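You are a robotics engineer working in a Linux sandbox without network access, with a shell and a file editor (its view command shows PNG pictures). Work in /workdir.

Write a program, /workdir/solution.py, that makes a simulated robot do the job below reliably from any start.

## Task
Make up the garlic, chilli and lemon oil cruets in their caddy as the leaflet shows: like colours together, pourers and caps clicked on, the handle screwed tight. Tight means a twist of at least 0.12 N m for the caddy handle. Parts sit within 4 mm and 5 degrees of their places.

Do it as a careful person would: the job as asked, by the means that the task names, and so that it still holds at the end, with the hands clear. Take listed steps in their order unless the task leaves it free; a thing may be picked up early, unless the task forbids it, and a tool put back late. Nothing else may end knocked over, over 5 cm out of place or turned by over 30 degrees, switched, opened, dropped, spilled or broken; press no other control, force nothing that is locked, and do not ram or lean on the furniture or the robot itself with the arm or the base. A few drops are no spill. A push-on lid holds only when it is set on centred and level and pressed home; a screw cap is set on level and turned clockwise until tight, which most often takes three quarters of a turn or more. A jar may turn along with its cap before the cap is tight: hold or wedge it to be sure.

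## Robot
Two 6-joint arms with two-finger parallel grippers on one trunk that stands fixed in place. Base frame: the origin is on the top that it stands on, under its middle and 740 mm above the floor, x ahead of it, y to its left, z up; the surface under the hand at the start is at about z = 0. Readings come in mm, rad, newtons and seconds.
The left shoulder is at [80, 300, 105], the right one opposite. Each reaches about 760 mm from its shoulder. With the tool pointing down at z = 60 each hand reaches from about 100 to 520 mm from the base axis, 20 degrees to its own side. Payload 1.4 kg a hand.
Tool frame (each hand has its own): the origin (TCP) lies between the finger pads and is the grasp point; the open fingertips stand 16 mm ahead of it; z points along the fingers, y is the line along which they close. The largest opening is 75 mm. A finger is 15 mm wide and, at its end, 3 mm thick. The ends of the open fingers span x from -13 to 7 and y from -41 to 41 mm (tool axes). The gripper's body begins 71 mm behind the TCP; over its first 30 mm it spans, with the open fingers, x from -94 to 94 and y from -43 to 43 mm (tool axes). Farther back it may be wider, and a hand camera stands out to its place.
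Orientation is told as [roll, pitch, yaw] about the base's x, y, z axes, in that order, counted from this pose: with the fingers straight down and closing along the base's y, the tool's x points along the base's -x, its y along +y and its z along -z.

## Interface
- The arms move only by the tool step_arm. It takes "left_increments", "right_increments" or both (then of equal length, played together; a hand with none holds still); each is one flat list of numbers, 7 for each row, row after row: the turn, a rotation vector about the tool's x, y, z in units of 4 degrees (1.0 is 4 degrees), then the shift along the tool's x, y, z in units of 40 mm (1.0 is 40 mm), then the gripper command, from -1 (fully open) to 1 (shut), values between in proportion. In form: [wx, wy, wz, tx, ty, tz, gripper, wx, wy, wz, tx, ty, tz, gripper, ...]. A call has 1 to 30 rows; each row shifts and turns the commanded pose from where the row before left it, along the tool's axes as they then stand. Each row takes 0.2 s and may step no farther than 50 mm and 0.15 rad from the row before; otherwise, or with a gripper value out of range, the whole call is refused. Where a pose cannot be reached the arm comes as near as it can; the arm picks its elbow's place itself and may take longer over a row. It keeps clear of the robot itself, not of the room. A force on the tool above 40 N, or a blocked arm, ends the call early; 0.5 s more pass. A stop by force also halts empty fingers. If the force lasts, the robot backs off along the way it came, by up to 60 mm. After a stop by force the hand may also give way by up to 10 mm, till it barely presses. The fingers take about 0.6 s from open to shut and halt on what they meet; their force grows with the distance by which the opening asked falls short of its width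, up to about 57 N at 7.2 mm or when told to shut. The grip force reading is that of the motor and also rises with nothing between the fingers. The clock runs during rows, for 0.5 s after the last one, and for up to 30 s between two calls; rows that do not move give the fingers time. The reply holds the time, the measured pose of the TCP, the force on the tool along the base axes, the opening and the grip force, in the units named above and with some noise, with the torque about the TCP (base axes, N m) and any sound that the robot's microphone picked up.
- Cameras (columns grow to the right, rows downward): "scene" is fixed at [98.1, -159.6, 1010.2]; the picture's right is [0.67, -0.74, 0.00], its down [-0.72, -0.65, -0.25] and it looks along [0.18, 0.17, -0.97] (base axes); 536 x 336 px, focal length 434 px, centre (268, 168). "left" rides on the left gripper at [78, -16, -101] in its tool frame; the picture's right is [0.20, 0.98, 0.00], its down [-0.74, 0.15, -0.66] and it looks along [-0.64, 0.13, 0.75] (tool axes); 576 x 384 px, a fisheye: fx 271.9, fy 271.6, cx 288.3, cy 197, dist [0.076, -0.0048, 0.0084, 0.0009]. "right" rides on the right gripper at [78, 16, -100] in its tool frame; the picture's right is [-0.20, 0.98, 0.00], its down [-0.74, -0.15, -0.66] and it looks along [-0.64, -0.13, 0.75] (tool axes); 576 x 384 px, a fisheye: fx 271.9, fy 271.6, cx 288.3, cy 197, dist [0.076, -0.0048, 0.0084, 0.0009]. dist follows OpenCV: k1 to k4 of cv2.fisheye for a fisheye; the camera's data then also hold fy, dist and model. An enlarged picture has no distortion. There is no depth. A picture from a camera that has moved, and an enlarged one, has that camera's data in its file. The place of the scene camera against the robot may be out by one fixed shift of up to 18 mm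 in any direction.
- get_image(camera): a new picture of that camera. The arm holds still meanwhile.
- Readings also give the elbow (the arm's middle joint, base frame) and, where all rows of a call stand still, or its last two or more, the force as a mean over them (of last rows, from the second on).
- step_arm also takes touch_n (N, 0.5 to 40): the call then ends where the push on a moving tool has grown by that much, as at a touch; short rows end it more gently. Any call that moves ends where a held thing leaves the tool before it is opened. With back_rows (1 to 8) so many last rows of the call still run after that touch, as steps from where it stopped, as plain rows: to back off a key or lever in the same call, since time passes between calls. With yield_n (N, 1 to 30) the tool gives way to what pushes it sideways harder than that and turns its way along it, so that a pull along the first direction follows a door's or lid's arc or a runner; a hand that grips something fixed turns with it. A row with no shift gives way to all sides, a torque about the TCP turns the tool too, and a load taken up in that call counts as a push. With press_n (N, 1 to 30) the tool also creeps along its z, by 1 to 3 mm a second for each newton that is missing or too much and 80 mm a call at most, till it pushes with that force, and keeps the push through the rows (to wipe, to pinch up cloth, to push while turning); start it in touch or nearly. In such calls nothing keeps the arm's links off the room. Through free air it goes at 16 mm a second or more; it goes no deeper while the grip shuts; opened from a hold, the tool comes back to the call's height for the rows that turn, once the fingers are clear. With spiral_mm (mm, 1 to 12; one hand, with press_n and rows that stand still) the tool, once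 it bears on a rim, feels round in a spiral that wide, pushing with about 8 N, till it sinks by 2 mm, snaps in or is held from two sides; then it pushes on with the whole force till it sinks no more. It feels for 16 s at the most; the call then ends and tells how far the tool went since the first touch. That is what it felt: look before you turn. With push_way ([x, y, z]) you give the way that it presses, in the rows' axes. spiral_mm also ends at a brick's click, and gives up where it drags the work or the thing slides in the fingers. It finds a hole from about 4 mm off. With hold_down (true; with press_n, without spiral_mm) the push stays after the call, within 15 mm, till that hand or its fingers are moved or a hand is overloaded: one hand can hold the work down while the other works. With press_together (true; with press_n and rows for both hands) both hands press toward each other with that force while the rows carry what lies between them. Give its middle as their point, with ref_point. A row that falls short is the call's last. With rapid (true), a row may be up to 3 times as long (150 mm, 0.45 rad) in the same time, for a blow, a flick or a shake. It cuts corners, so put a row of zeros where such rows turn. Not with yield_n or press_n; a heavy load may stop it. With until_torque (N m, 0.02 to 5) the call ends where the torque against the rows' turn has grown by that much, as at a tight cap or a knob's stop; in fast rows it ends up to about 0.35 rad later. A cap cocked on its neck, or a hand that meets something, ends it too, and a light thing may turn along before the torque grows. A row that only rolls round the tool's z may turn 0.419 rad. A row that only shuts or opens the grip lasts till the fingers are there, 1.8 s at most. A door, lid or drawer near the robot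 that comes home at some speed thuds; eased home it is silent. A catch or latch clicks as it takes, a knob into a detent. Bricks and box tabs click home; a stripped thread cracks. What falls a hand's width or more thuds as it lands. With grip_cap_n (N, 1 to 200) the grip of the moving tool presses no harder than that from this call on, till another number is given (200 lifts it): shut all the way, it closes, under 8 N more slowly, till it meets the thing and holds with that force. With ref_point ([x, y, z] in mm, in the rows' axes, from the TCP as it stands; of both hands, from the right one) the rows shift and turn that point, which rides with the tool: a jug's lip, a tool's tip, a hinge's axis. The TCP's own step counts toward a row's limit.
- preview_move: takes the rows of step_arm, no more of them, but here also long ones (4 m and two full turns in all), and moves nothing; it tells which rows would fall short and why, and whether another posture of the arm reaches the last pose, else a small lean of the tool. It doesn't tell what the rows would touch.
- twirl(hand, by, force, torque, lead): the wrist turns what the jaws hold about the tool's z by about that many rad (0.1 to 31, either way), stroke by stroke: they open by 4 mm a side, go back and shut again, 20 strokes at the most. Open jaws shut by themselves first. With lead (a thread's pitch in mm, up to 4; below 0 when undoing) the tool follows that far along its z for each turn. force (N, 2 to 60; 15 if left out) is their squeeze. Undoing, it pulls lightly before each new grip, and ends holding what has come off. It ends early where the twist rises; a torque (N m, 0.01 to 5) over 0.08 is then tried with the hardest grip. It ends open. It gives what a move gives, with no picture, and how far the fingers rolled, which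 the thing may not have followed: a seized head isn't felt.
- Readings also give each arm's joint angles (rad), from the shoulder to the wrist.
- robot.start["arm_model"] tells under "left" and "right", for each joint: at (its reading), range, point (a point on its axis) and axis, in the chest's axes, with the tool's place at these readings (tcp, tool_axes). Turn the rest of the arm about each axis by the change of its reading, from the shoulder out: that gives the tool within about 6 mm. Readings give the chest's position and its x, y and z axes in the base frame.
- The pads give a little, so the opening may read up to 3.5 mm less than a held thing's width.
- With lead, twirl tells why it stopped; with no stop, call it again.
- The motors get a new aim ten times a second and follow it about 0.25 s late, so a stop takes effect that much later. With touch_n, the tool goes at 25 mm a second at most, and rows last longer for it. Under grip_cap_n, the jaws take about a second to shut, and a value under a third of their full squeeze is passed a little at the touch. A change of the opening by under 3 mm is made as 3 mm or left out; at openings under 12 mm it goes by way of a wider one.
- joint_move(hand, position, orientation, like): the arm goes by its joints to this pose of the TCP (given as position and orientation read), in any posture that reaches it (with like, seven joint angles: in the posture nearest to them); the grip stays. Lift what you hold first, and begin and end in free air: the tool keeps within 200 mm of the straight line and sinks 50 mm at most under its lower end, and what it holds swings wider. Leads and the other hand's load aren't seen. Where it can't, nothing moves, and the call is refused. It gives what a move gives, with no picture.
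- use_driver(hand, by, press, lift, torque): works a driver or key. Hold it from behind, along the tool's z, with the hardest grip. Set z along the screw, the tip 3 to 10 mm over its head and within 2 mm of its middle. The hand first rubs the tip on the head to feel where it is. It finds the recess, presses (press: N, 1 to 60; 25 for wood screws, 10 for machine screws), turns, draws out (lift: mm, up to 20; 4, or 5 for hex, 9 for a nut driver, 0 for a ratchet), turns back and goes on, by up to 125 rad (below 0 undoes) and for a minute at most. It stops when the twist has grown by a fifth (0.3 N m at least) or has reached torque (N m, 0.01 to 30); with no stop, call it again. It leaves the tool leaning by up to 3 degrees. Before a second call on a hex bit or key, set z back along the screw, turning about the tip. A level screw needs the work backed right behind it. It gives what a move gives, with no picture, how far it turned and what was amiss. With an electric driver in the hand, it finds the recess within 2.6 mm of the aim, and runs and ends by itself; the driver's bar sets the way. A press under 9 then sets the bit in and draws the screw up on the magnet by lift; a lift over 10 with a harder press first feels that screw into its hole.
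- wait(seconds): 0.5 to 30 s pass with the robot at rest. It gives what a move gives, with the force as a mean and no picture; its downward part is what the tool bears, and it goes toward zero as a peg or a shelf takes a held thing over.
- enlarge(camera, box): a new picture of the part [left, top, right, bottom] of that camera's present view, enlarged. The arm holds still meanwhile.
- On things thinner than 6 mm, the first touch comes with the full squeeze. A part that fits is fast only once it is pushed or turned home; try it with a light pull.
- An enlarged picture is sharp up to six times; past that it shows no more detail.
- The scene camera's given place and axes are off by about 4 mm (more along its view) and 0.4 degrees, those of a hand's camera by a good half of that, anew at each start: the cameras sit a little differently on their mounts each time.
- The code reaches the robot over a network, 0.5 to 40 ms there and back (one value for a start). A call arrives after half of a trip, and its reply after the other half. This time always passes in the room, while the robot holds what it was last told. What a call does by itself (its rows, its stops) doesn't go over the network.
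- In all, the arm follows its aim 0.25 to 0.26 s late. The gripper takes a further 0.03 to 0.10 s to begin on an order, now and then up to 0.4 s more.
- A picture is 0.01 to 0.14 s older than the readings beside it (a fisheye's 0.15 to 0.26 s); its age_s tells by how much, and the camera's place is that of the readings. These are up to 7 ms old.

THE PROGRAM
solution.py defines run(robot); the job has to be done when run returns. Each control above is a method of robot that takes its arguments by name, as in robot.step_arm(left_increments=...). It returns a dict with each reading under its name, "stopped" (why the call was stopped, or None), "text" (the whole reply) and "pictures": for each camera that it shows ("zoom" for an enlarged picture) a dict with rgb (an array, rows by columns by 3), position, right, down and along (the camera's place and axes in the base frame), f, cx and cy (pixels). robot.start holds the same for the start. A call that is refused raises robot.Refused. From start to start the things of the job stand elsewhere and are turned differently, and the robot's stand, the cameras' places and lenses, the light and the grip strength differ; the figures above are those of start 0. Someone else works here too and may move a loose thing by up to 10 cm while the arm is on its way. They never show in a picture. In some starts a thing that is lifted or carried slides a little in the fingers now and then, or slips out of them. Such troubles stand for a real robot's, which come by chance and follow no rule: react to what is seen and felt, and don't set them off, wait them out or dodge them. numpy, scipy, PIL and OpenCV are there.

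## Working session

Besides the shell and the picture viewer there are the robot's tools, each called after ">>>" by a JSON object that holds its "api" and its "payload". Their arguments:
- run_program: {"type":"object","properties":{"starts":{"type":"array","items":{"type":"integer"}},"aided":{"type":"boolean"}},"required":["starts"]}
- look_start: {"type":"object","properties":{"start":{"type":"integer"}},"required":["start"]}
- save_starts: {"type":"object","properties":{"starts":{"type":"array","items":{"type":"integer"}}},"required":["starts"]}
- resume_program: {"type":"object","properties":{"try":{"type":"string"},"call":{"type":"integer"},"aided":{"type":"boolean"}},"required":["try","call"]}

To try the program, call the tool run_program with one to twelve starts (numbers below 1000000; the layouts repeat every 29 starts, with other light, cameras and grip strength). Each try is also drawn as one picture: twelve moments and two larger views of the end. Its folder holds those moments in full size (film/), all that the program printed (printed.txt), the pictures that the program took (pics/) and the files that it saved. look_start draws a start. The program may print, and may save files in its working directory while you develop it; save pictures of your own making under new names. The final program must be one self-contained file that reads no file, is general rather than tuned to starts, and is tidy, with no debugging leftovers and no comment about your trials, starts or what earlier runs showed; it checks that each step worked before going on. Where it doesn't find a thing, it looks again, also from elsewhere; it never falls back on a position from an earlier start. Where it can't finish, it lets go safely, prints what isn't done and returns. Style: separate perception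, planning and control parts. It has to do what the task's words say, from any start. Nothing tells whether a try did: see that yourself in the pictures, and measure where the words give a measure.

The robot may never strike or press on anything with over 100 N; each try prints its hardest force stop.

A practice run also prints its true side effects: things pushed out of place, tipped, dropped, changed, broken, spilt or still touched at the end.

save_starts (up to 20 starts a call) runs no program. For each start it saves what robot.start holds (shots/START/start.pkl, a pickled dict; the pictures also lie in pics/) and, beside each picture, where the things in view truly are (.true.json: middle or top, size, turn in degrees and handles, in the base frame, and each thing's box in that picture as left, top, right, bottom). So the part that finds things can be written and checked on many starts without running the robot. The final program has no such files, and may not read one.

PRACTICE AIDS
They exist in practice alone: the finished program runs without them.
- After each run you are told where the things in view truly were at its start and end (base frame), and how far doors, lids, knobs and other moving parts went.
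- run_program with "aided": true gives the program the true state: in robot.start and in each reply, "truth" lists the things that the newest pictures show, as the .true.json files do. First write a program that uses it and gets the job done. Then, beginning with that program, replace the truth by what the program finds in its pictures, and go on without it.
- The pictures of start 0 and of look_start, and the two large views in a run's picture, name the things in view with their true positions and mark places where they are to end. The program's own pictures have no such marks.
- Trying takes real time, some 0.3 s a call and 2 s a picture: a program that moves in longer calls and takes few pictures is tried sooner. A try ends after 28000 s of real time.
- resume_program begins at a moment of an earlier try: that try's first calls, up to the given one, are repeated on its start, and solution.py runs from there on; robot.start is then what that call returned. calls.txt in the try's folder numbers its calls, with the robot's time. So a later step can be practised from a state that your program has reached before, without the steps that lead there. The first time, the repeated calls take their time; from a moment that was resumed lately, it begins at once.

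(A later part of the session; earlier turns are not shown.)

>>> {"api": "run_program", "payload": {"starts": [232,243,244,245,247]}}

```text
start 232: the program ran to its end; ended at 1227 s after 737 calls; force stops 0; side effects: none; picture: runs/035_start232/film.png
truly, at the start (base frame, mm): cruet caddy middle [247.0, 145.0, 15.0], turned 76.0 degrees; garlic oil cruet middle [276.0, 337.0, 62.0], turned -89.0 degrees; garlic infuser middle [390.0, -180.0, 54.0], turned -90.0 degrees; chilli oil cruet middle [388.0, 338.0, 62.0], turned -89.0 degrees; chilli infuser middle [390.0, -30.0, 54.0], turned -90.0 degrees; lemon oil cruet middle [297.0, 436.0, 62.0], turned -89.0 degrees; lemon infuser middle [390.0, -105.0, 54.0], turned -90.0 degrees; white pourer middle [312.0, -105.0, 33.0], turned -90.0 degrees; white spout cap middle [246.0, -35.0, 15.0], turned -90.0 degrees; red pourer middle [312.0, -183.0, 33.0], turned -90.0 degrees; red spout cap middle [246.0, -105.0, 15.0], turned -90.0 degrees; yellow pourer middle [312.0, -27.0, 33.0], turned -90.0 degrees; yellow spout cap middle [279.0, -241.0, 7.0], turned -93.0 degrees; caddy handle middle [402.0, 437.0, 114.0], turned -89.0 degrees; cruet tray middle [338.0, 386.0, 13.0], turned -89.0 degrees; pourer tray middle [320.0, -105.0, 13.0], turned -90.0 degrees
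truly, at the end (base frame, mm): cruet caddy middle [248.0, 145.0, 15.0], turned 75.0 degrees; garlic oil cruet middle [198.0, 158.0, 72.0], turned -136.0 degrees; garlic infuser middle [198.0, 158.0, 94.0], turned -31.0 degrees; chilli oil cruet middle [261.0, 94.0, 72.0], turned -121.0 degrees; chilli infuser middle [259.0, 93.0, 94.0], turned -91.0 degrees; lemon oil cruet middle [285.0, 181.0, 72.0], turned -151.0 degrees; lemon infuser middle [284.0, 180.0, 94.0], turned -76.0 degrees; white pourer middle [198.0, 158.0, 147.0], turned -76.0 degrees; white spout cap middle [198.0, 158.0, 171.0], turned -75.0 degrees; red pourer middle [261.0, 94.0, 147.0], turned -61.0 degrees; red spout cap middle [261.0, 94.0, 171.0], turned -75.0 degrees; yellow pourer middle [285.0, 181.0, 147.0], turned -75.0 degrees; yellow spout cap middle [285.0, 181.0, 171.0], turned -93.0 degrees; caddy handle middle [248.0, 145.0, 124.0], turned -105.0 degrees; cruet tray middle [338.0, 386.0, 13.0], turned -89.0 degrees; dishcloth middle [114.0, -603.0, 13.0], its own corners [[255.0, -570.0, 1.0], [194.0, -715.0, 1.0], [-2.0, -598.0, 1.0], [50.0, -442.0, 1.0]], 41% lying open
Trying again: the white cap lies otherwise than it seemed
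Trying again: the yellow cap lies otherwise than it seemed
Trying again: the yellow cap is not where it was
calls 737 pics 150 cpu 182 MB 525

start 243: the program ran to its end; ended at 930 s after 189 calls; force stops 0; side effects: none; picture: runs/035_start243/film.png
truly, at the start (base frame, mm): cruet caddy middle [325.0, 150.0, 15.0], turned -88.0 degrees; garlic oil cruet middle [247.0, 335.0, 62.0], turned -95.0 degrees; garlic infuser middle [390.0, -180.0, 54.0], turned -90.0 degrees; chilli oil cruet middle [358.0, 325.0, 62.0], turned -95.0 degrees; chilli infuser middle [390.0, -30.0, 54.0], turned -90.0 degrees; lemon oil cruet middle [277.0, 430.0, 62.0], turned -95.0 degrees; lemon infuser middle [390.0, -105.0, 54.0], turned -90.0 degrees; white pourer middle [312.0, -105.0, 33.0], turned -90.0 degrees; white spout cap middle [246.0, -35.0, 15.0], turned -90.0 degrees; red pourer middle [312.0, -183.0, 33.0], turned -90.0 degrees; red spout cap middle [246.0, -105.0, 15.0], turned -90.0 degrees; yellow pourer middle [312.0, -27.0, 33.0], turned -90.0 degrees; yellow spout cap middle [237.0, -144.0, 12.0], turned -52.0 degrees; caddy handle middle [382.0, 421.0, 114.0], turned -95.0 degrees; cruet tray middle [313.0, 377.0, 13.0], turned -95.0 degrees; pourer tray middle [320.0, -105.0, 13.0], turned -90.0 degrees
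truly, at the end (base frame, mm): cruet caddy middle [325.0, 150.0, 15.0], turned -88.0 degrees; garlic oil cruet middle [378.0, 152.0, 72.0], turned -168.0 degrees; garlic infuser middle [390.0, -180.0, 54.0], turned -90.0 degrees; chilli oil cruet middle [116.0, 181.0, 26.0], turned 149.0 degrees; chilli infuser middle [390.0, -30.0, 54.0], turned -90.0 degrees; lemon oil cruet middle [277.0, 430.0, 62.0], turned -95.0 degrees; lemon infuser middle [390.0, -105.0, 54.0], turned -90.0 degrees; white pourer middle [312.0, -105.0, 33.0], turned -90.0 degrees; white spout cap middle [246.0, -35.0, 15.0], turned -90.0 degrees; red pourer middle [312.0, -183.0, 33.0], turned -90.0 degrees; red spout cap middle [246.0, -105.0, 15.0], turned -90.0 degrees; yellow pourer middle [312.0, -27.0, 33.0], turned -90.0 degrees; yellow spout cap middle [237.0, -144.0, 12.0], turned -52.0 degrees; caddy handle middle [382.0, 421.0, 114.0], turned -95.0 degrees; cruet tray middle [313.0, 377.0, 13.0], turned -95.0 degrees; dishcloth middle [114.0, -603.0, 13.0], its own corners [[255.0, -570.0, 1.0], [194.0, -715.0, 1.0], [-2.0, -598.0, 1.0], [50.0, -442.0, 1.0]], 41% lying open
Trying again: the white cruet needs another grasp
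Trying again: the left arm did not get through: stopped in row 8 (left hand): the held thing left the tool; the commanded pose is now the measured one
Trying again: the red cruet slipped out of the fingers
Trying again: the red cruet cannot be taken where it seems to be
Trying again: the red cruet cannot be taken where it seems to be
Trying again: the red cruet cannot be taken where it seems to be
Trying again: the red cruet cannot be taken where it seems to be
Trying again: the red cruet cannot be taken where it seems to be
Trying again: the red cruet cannot be taken where it seems to be
Trying again: the red cruet cannot be taken where it seems to be
Trying again: the red cruet cannot be taken where it seems to be
Trying again: the red cruet cannot be taken where it seems to be
Trying again: the red cruet cannot be taken where it seems to be
Trying again: the red cruet cannot be taken where it seems to be
Trying again: the red cruet cannot be taken where it seems to be
Trying again: the red cruet cannot be taken where it seems to be
Trying again: the red cruet cannot be taken where it seems to be
Trying again: the red cruet cannot be taken where it seems to be
Trying again: the red cruet cannot be taken where it seems to be
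Trying again: the red cruet cannot be taken where it seems to be
Trying again: the red cruet cannot be taken where it seems to be
Trying again: the red cruet cannot be taken where it seems to be
Trying again: the red cruet cannot be taken where it seems to be
Trying again: the red cruet cannot be taken where it seems to be
Stopped, since the red cruet will not go to its place. Not done: red cruet, yellow cruet, white infuser, red infuser, yellow infuser, white pourer, red pourer, yellow pourer, white cap, red cap, yellow cap, handle
calls 189 pics 70 cpu 546 MB 598

start 244: the program ran to its end; ended at 1143 s after 695 calls; force stops 0; side effects: none; picture: runs/035_start244/film.png
truly, at the start (base frame, mm): cruet caddy middle [305.0, 142.0, 15.0], turned 176.0 degrees; garlic oil cruet middle [258.0, 341.0, 62.0], turned -101.0 degrees; garlic infuser middle [389.0, -176.0, 54.0], turned -88.0 degrees; chilli oil cruet middle [368.0, 320.0, 62.0], turned -101.0 degrees; chilli infuser middle [385.0, -26.0, 54.0], turned -88.0 degrees; lemon oil cruet middle [298.0, 433.0, 62.0], turned -101.0 degrees; lemon infuser middle [387.0, -101.0, 54.0], turned -88.0 degrees; white pourer middle [309.0, -103.0, 33.0], turned -88.0 degrees; white spout cap middle [241.0, -35.0, 15.0], turned -88.0 degrees; red pourer middle [311.0, -181.0, 33.0], turned -88.0 degrees; red spout cap middle [243.0, -105.0, 15.0], turned -88.0 degrees; yellow pourer middle [307.0, -25.0, 33.0], turned -88.0 degrees; yellow spout cap middle [265.0, -137.0, 12.0], turned 51.0 degrees; caddy handle middle [401.0, 413.0, 114.0], turned -101.0 degrees; cruet tray middle [328.0, 376.0, 13.0], turned -101.0 degrees; pourer tray middle [317.0, -103.0, 13.0], turned -88.0 degrees
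truly, at the end (base frame, mm): cruet caddy middle [305.0, 143.0, 15.0], turned 174.0 degrees; garlic oil cruet middle [299.0, 91.0, 72.0], turned -153.0 degrees; garlic infuser middle [300.0, 91.0, 94.0], turned -50.0 degrees; chilli oil cruet middle [352.0, 164.0, 72.0], turned -123.0 degrees; chilli infuser middle [353.0, 164.0, 94.0], turned -64.0 degrees; lemon oil cruet middle [263.0, 173.0, 72.0], turned -167.0 degrees; lemon infuser middle [264.0, 173.0, 94.0], turned -78.0 degrees; white pourer middle [299.0, 91.0, 147.0], turned -64.0 degrees; white spout cap middle [299.0, 91.0, 171.0], turned -61.0 degrees; red pourer middle [352.0, 164.0, 147.0], turned -49.0 degrees; red spout cap middle [352.0, 164.0, 171.0], turned -43.0 degrees; yellow pourer middle [263.0, 173.0, 147.0], turned -78.0 degrees; yellow spout cap middle [263.0, 173.0, 171.0], turned -162.0 degrees; caddy handle middle [305.0, 143.0, 124.0], turned -106.0 degrees; cruet tray middle [328.0, 376.0, 13.0], turned -101.0 degrees; dishcloth middle [114.0, -603.0, 13.0], its own corners [[255.0, -570.0, 1.0], [194.0, -715.0, 1.0], [-2.0, -598.0, 1.0], [50.0, -442.0, 1.0]], 41% lying open
Trying again: the red cap is not where it was
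Trying again: the yellow cap lies otherwise than it seemed
calls 695 pics 150 cpu 149 MB 561

start 245: the program ran to its end; ended at 1054 s after 694 calls; force stops 0; side effects: none; picture: runs/035_start245/film.png
truly, at the start (base frame, mm): cruet caddy middle [344.0, 181.0, 15.0], turned -88.0 degrees; garlic oil cruet middle [262.0, 342.0, 62.0], turned -90.0 degrees; garlic infuser middle [390.0, -180.0, 54.0], turned -90.0 degrees; chilli oil cruet middle [374.0, 342.0, 62.0], turned -90.0 degrees; chilli infuser middle [390.0, -30.0, 54.0], turned -90.0 degrees; lemon oil cruet middle [284.0, 440.0, 62.0], turned -90.0 degrees; lemon infuser middle [390.0, -105.0, 54.0], turned -90.0 degrees; white pourer middle [312.0, -105.0, 33.0], turned -90.0 degrees; white spout cap middle [246.0, -35.0, 15.0], turned -90.0 degrees; red pourer middle [312.0, -183.0, 33.0], turned -90.0 degrees; red spout cap middle [246.0, -105.0, 15.0], turned -90.0 degrees; yellow pourer middle [312.0, -27.0, 33.0], turned -90.0 degrees; yellow spout cap middle [253.0, -194.0, 12.0], turned 35.0 degrees; caddy handle middle [389.0, 440.0, 114.0], turned -90.0 degrees; cruet tray middle [324.0, 390.0, 13.0], turned -90.0 degrees; pourer tray middle [320.0, -105.0, 13.0], turned -90.0 degrees
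truly, at the end (base frame, mm): cruet caddy middle [344.0, 181.0, 15.0], turned -90.0 degrees; garlic oil cruet middle [396.0, 182.0, 72.0], turned -120.0 degrees; garlic infuser middle [396.0, 182.0, 94.0], turned -45.0 degrees; chilli oil cruet middle [317.0, 225.0, 72.0], turned -104.0 degrees; chilli infuser middle [318.0, 225.0, 94.0], turned -59.0 degrees; lemon oil cruet middle [318.0, 135.0, 72.0], turned -165.0 degrees; lemon infuser middle [319.0, 134.0, 94.0], turned -75.0 degrees; white pourer middle [396.0, 182.0, 147.0], turned -45.0 degrees; white spout cap middle [396.0, 182.0, 171.0], turned -43.0 degrees; red pourer middle [317.0, 225.0, 147.0], turned -45.0 degrees; red spout cap middle [317.0, 225.0, 171.0], turned -37.0 degrees; yellow pourer middle [318.0, 135.0, 147.0], turned -74.0 degrees; yellow spout cap middle [318.0, 135.0, 171.0], turned -145.0 degrees; caddy handle middle [344.0, 181.0, 124.0], turned -84.0 degrees; cruet tray middle [324.0, 390.0, 13.0], turned -90.0 degrees; dishcloth middle [114.0, -603.0, 13.0], its own corners [[255.0, -570.0, 1.0], [194.0, -715.0, 1.0], [-2.0, -598.0, 1.0], [50.0, -442.0, 1.0]], 41% lying open
calls 694 pics 136 cpu 94 MB 505

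start 247: the program ran to its end; ended at 1231 s after 721 calls; force stops 0; side effects: none; picture: runs/035_start247/film.png
truly, at the start (base frame, mm): cruet caddy middle [383.0, 153.0, 15.0], turned 109.0 degrees; garlic oil cruet middle [258.0, 337.0, 62.0], turned -90.0 degrees; garlic infuser middle [384.0, -195.0, 54.0], turned -91.0 degrees; chilli oil cruet middle [370.0, 337.0, 62.0], turned -90.0 degrees; chilli infuser middle [387.0, -45.0, 54.0], turned -91.0 degrees; lemon oil cruet middle [280.0, 435.0, 62.0], turned -90.0 degrees; lemon infuser middle [385.0, -120.0, 54.0], turned -91.0 degrees; white pourer middle [307.0, -119.0, 33.0], turned -91.0 degrees; white spout cap middle [242.0, -47.0, 15.0], turned -91.0 degrees; red pourer middle [306.0, -197.0, 33.0], turned -91.0 degrees; red spout cap middle [241.0, -117.0, 15.0], turned -91.0 degrees; yellow pourer middle [309.0, -41.0, 33.0], turned -91.0 degrees; yellow spout cap middle [254.0, -161.0, 12.0], turned -94.0 degrees; caddy handle middle [385.0, 435.0, 114.0], turned -90.0 degrees; cruet tray middle [320.0, 385.0, 13.0], turned -90.0 degrees; pourer tray middle [315.0, -119.0, 13.0], turned -91.0 degrees
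truly, at the end (base frame, mm): cruet caddy middle [383.0, 154.0, 15.0], turned 107.0 degrees; garlic oil cruet middle [333.0, 139.0, 72.0], turned -133.0 degrees; garlic infuser middle [333.0, 138.0, 94.0], turned -43.0 degrees; chilli oil cruet middle [420.0, 118.0, 72.0], turned -133.0 degrees; chilli infuser middle [421.0, 118.0, 94.0], turned -73.0 degrees; lemon oil cruet middle [395.0, 204.0, 72.0], turned -148.0 degrees; lemon infuser middle [396.0, 203.0, 94.0], turned -58.0 degrees; white pourer middle [333.0, 139.0, 147.0], turned -58.0 degrees; white spout cap middle [333.0, 139.0, 171.0], turned -58.0 degrees; red pourer middle [420.0, 118.0, 147.0], turned -73.0 degrees; red spout cap middle [420.0, 118.0, 171.0], turned -56.0 degrees; yellow pourer middle [395.0, 204.0, 147.0], turned -58.0 degrees; yellow spout cap middle [395.0, 204.0, 171.0], turned -48.0 degrees; caddy handle middle [383.0, 154.0, 124.0], turned -98.0 degrees; cruet tray middle [320.0, 385.0, 13.0], turned -90.0 degrees; dishcloth middle [114.0, -603.0, 13.0], its own corners [[255.0, -570.0, 1.0], [194.0, -715.0, 1.0], [-2.0, -598.0, 1.0], [50.0, -442.0, 1.0]], 41% lying open
Trying again: the white infuser is not where it was
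Trying again: the white cap lies otherwise than it seemed
Trying again: the yellow cap lies otherwise than it seemed
calls 721 pics 153 cpu 175 MB 551
```

View /workdir/runs/035_start243/film.png

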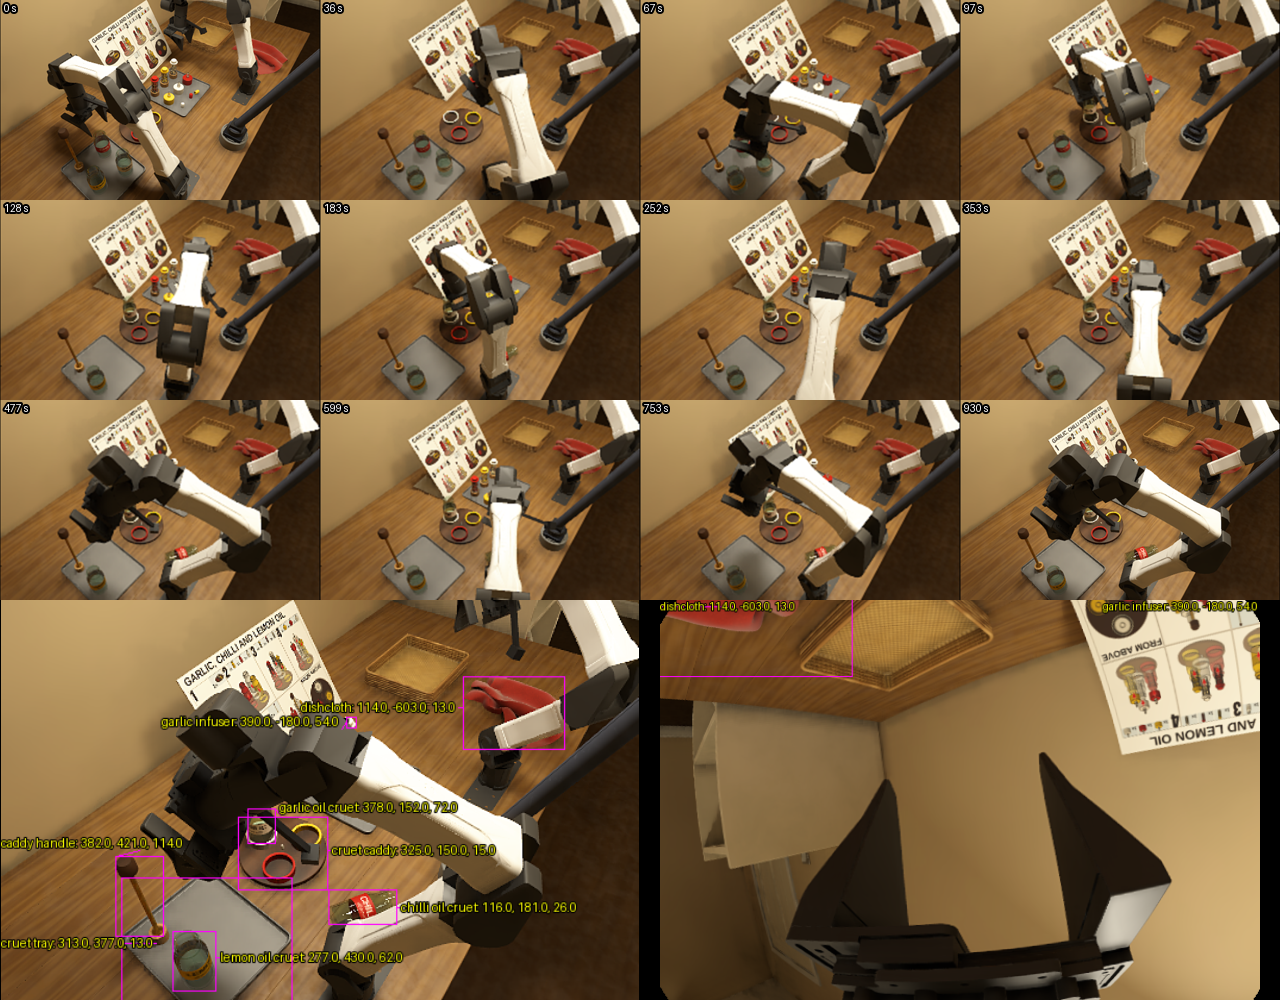

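```bash
cd /workdir && cat lg.sh && ls runs/035_start243 && W=200 ./lg.sh 035_start243 'left the tool' 60
```

```text
#!/bin/bash
# lg.sh run 'from pattern' lines [grep filter]
f=$(ls -d runs/$1* | head -1)/log.txt
sed -n "/$2/,\$p" $f | grep -E "${4:-.}" | sed -E "s/\{'camera': '([lr])[a-z]*', 'box': /\1 /; s/, / /g; s/ +/ /g" | cut -c1-${W:-170} | head -$3
calls.txt
film
film.png
log.txt
ov
pics
printed.txt
rec.pkl
snap.pkl
solution.py
state_101.pkl
state_105.pkl
state_110.pkl
state_114.pkl
state_120.pkl
state_125.pkl
state_130.pkl
state_135.pkl
state_140.pkl
state_144.pkl
state_148.pkl
state_152.pkl
state_157.pkl
state_163.pkl
state_168.pkl
state_17.pkl
state_174.pkl
state_179.pkl
state_31.pkl
state_44.pkl
state_62.pkl
state_74.pkl
state_75.pkl
state_85.pkl
state_92.pkl
state_97.pkl
#75 step l n=14 t=123.0 p=[298.8 188.3 153.7] F=[1.1 1.0 -1.6] M=[-0.04 -0.04 -0.03] w=43.5 stopped in row 8 (left hand): the held thing left the tool; the commanded pose is now the measured one stopp
PRINT #75 Trying again: the left arm did not get through: stopped in row 8 (left hand): the held thing left the tool; the commanded pose is now the measured one
PRINT #75 Trying again: the red cruet slipped out of the fingers
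#76 step l n=16 t=127.8 p=[122.0 49.0 185.5] F=[0.32 -0.84 0.84] M=[0.01 -0.03 -0.01] w=75.0 
#77 PIC 25 {'camera': 'left'}
 caddy seen m0.79 t0.7 s3 v0.83 b3.4; d [-1.94 -2.26 -1.42] at [305.5 149.1 15.3] lean 0.2 
 yellow pourer seen m0.88 t0.8 s2 v1.00 b1.0; d [1.41 0.25 0.87] at [296. -29.7 33.1] lean 0.1 
 red infuser seen m0.74 t0.8 s1 v0.92 b0.4; d [0.13 0.39 0.12] at [374.7 -32.3 53.3] lean 0.1 
 yellow infuser seen m0.70 t0.8 s0 v0.92 b0.5; d [0.07 0.3 0.12] at [ 375.6 -107.7 53.6] lean 0.1 
 red cap seen m0.96 t1.0 s1 v0.65 b0.4; d [-0.03 -0.32 0.37] at [ 230.7 -109.5 15. ] lean 0.0 
 yellow cap seen m0.69 t0.9 s0 v0.85 b0.4; m0.71 t0.9 s0 v0.85 b5.0; d [ 0.01 0.18 -0.01] at [ 223.1 -150.9 11.4] lean 93.0 
 white pourer seen m0.88 t1.3 s0 v1.00 b0.2; d [-0.03 0.01 0.07] at [ 297.1 -109.1 32.8] lean 0.2 
 white infuser seen m0.69 t1.5 s0 v0.64 b0.4; m0.76 t1.4 s0 v0.65 b5.1; d [-0.03 0.28 0.05] at [ 378.1 -186.2 53.4] lean 0.1 
 white cruet seen m0.87 t0.2 s1 v0.35 b0.3; d [ 0.24 -0.34 -0.25] at [357.6 151.6 72. ] lean 0.4 
 white cap seen m0.86 t1.5 s0 v1.00 b0.2; d [-0.02 -0.19 -0.07] at [229.7 -38.4 15.1] lean 0.0 
 tray seen m0.65 t1.0 s0 v0.74 b0.8; m0.95 t1.0 s2 v0.74 b5.6; d [-0.98 7.81 -0.03] at [ 305.5 -103.9 5. ] lean 0.1 
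 FIND red cruet False m0.29 t0.3 s0 v0.93 b0.0; m0.24 t0.3 s1 v0.97 b0.0; m0.23 t0.3 s0 v0.95 b0.0; 
#78 step l n=10 t=140.6 p=[174.1 170.0 194.8] F=[-0.34 -0.03 -1.06] M=[-0.07 0.0 0.01] w=75.0 
#79 PIC 26 {'camera': 'left'}
 caddy seen m0.82 t0.9 s0 v0.92 b3.5; d [-1.12 0.68 -0.9 ] at [305.2 149.2 15.3] lean 0.2 
 red pourer seen m0.91 t0.9 s1 v1.00 b1.3; d [ 0.93 -0.07 0.77] at [ 298.1 -187.9 32.9] lean 0.1 
 yellow pourer seen m0.85 t0.8 s0 v1.00 b0.3; d [-0.08 -0.01 -0.06] at [295.8 -29.5 33. ] lean 0.1 
 yellow infuser seen m0.74 t0.8 s0 v0.71 b0.3; d [-0.03 0.03 0.04] at [ 375.5 -107.5 53.6] lean 0.1 
 yellow cruet seen m0.81 t0.9 s0 v1.00 b0.6; d [ 0.18 -0.04 -0.1 ] at [253.3 428.2 61.4] lean 0.1 
 red cap seen m0.98 t1.0 s0 v1.00 b0.3; d [-0.03 -0.05 0.05] at [ 230.6 -109.5 15. ] lean 0.0 
 yellow cap seen m0.69 t0.9 s0 v1.00 b0.3; m0.75 t0.9 s0 v1.00 b5.0; d [-0.08 0.01 0.03] at [ 222.9 -150.8 11.4] lean 93.4 
 white pourer seen m0.90 t1.3 s0 v1.00 b0.2; d [-0.03 0.03 0.01] at [ 297. -108.9 32.8] lean 0.2 
 white infuser seen m0.76 t1.5 s0 v0.91 b0.3; d [ 0.05 0.12 -0.02] at [ 378.1 -185.9 53.5] lean 0.1 
 white cruet seen m0.78 t0.4 s0 v0.94 b0.3; d [0. 0.03 0.02] at [357.6 151.8 72. ] lean 0.4 
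 white cap seen m0.85 t1.4 s0 v1.00 b0.2; d [-0.07 -0.03 -0. ] at [229.7 -38.4 15.1] lean 0.0 
 handle seen m0.91 t1.0 s0 v0.89 b0.4; d [ 0.1 -0.01 -0.2 ] at [358.7 421. 113.3] lean 0.3 
 tray seen m0.83 t1.0 s0 v0.66 b0.7; d [-0.24 0.28 -0.02] at [ 305.3 -103.7 5. ] lean 0.0 
 FIND red cruet False m0.27 t0.2 s0 v0.95 b0.0; m0.27 t0.2 s0 v0.96 b0.0; m0.26 t0.1 s0 v0.98 b0.0; 
#80 step l n=12 t=153.7 p=[233.1 -14.3 226.9] F=[-0.75 2.36 -2.02] M=[0.01 -0.01 -0.03] w=75.0 
#81 PIC 27 {'camera': 'left'}
 caddy seen m0.84 t1.0 s3 v0.96 b3.0; d [-2.84 -1.6 -2.31] at [305.2 149.3 15.3] lean 0.2 
 red pourer seen m0.91 t0.9 s2 v1.00 b1.5; d [ 1.09 0.75 -1.88] at [ 297.7 -187.6 32.9] lean 0.1 
 yellow pourer seen m0.86 t0.8 s1 v1.00 b0.3; d [-0.25 0.33 0.13] at [295.3 -29.4 33. ] lean 0.1 
 red infuser seen m0.69 t0.8 s1 v0.92 b0.3; m0.77 t0.8 s0 v0.91 b5.1; d [-0.22 0.33 0.22] at [373.8 -31.9 53.4] lean 0.1 
 yellow infuser seen m0.70 t0.8 s0 v0.82 b0.3; m0.75 t0.7 s0 v0.82 b5.1; d [-0.11 0.2 0.15] at [ 374.6 -107.2 53.6] lean 0.1 
 red cap seen m0.98 t1.0 s0 v0.39 b0.3; d [-0.11 0.16 0.02] at [ 229.9 -109. 15.1] lean 0.0 
 white pourer seen m0.91 t1.2 s0 v1.00 b0.2; d [-0.09 0.19 0.1 ] at [ 296.1 -108.5 32.9] lean 0.2 
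 white infuser seen m0.53 t1.5 s0 v0.93 b0.3; m0.74 t1.5 s0 v0.92 b5.2; d [0.76 1.43 0.04] at [ 377.7 -184. 53.4] lean 0.8 
 white cruet seen m0.79 t0.5 s1 v0.96 b0.3; d [ 0.32 -0.24 -0.27] at [357.5 151.4 71.8] lean 0.4 
 white cap seen m0.87 t1.2 s0 v0.44 b0.2; d [-0.09 -0.04 -0.03] at [229.1 -38.1 15.1] lean 0.0 
 handle seen m0.86 t1.0 s1 v0.20 b0.5; d [ 0.35 0.12 -0.48] at [358.9 420.8 113.2] lean 0.4 
 tray seen m0.64 t1.0 s0 v0.53 b0.7; m0.94 t1.0 s1 v0.53 b5.3; d [-0.01 0.03 -0.02] at [ 304.5 -103.4 5. ] lean 0.1 
 FIND red cruet False m0.24 t0.1 s0 v0.96 b0.0; m0.25 t0.1 s0 v0.96 b0.0; m0.20 t0.1 s0 v0.97 b0.0; 
#82 step l n=14 t=167.5 p=[229.1 23.3 193.1] F=[0.5 -1.42 0.92] M=[0.02 0.01 0.02] w=75.0 
#83 PIC 28 {'camera': 'left'}
 caddy seen m0.81 t1.0 s1 v0.80 b2.7; d [-0.71 -1.39 -0.62] at [305.1 149. 15.2] lean 0.2 
 yellow pourer seen m0.84 t0.7 s2 v1.00 b0.9; d [ 0.72 0.61 -0.38] at [294.9 -29.3 33. ] lean 0.1 
 red infuser seen m0.67 t0.8 s2 v0.92 b0.3; m0.83 t0.8 s0 v0.92 b5.2; d [1.36 0.89 0.11] at [374.8 -31. 53.4] lean 0.5 
 yellow infuser seen m0.76 t0.9 s6 v0.92 b0.4; d [-0.21 0.33 1.68] at [ 374. -107. 53.6] lean 0.1 
 white infuser seen m0.87 t1.7 s0 v0.26 b0.5; d [-0.02 0.04 0.14] at [ 377.2 -183.5 53.4] lean 0.8 
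 white cruet seen m0.76 t0.4 s1 v0.95 b0.3; d [ 0.3 -0.18 -0.18] at [357.6 151.3 71.7] lean 0.3 
 tray hidden m0.42 t1.0 s0 v0.37 b0.7; m0.96 t1.0 s0 v0.37 b7.0; d [0. 0. 0.] at [ 304.4 -103.3 4.9] lean 0.1 
 FIND red cruet True m0.31 t0.3 s0 v1.00 b0.0; m0.25 t0.3 s0 v1.00 b0.0; m0.70 t0.6 s0 v0.91 b0.0; (array([ 95.9 177.7 27.7]) 'lean 89')
#84 step l n=12 t=182.6 p=[287.5 83.5 157.3] F=[-1.5 0.13 -0.5] M=[0.04 -0.03 0.0] w=75.0 
#85 PIC 29 {'camera': 'left'}
```

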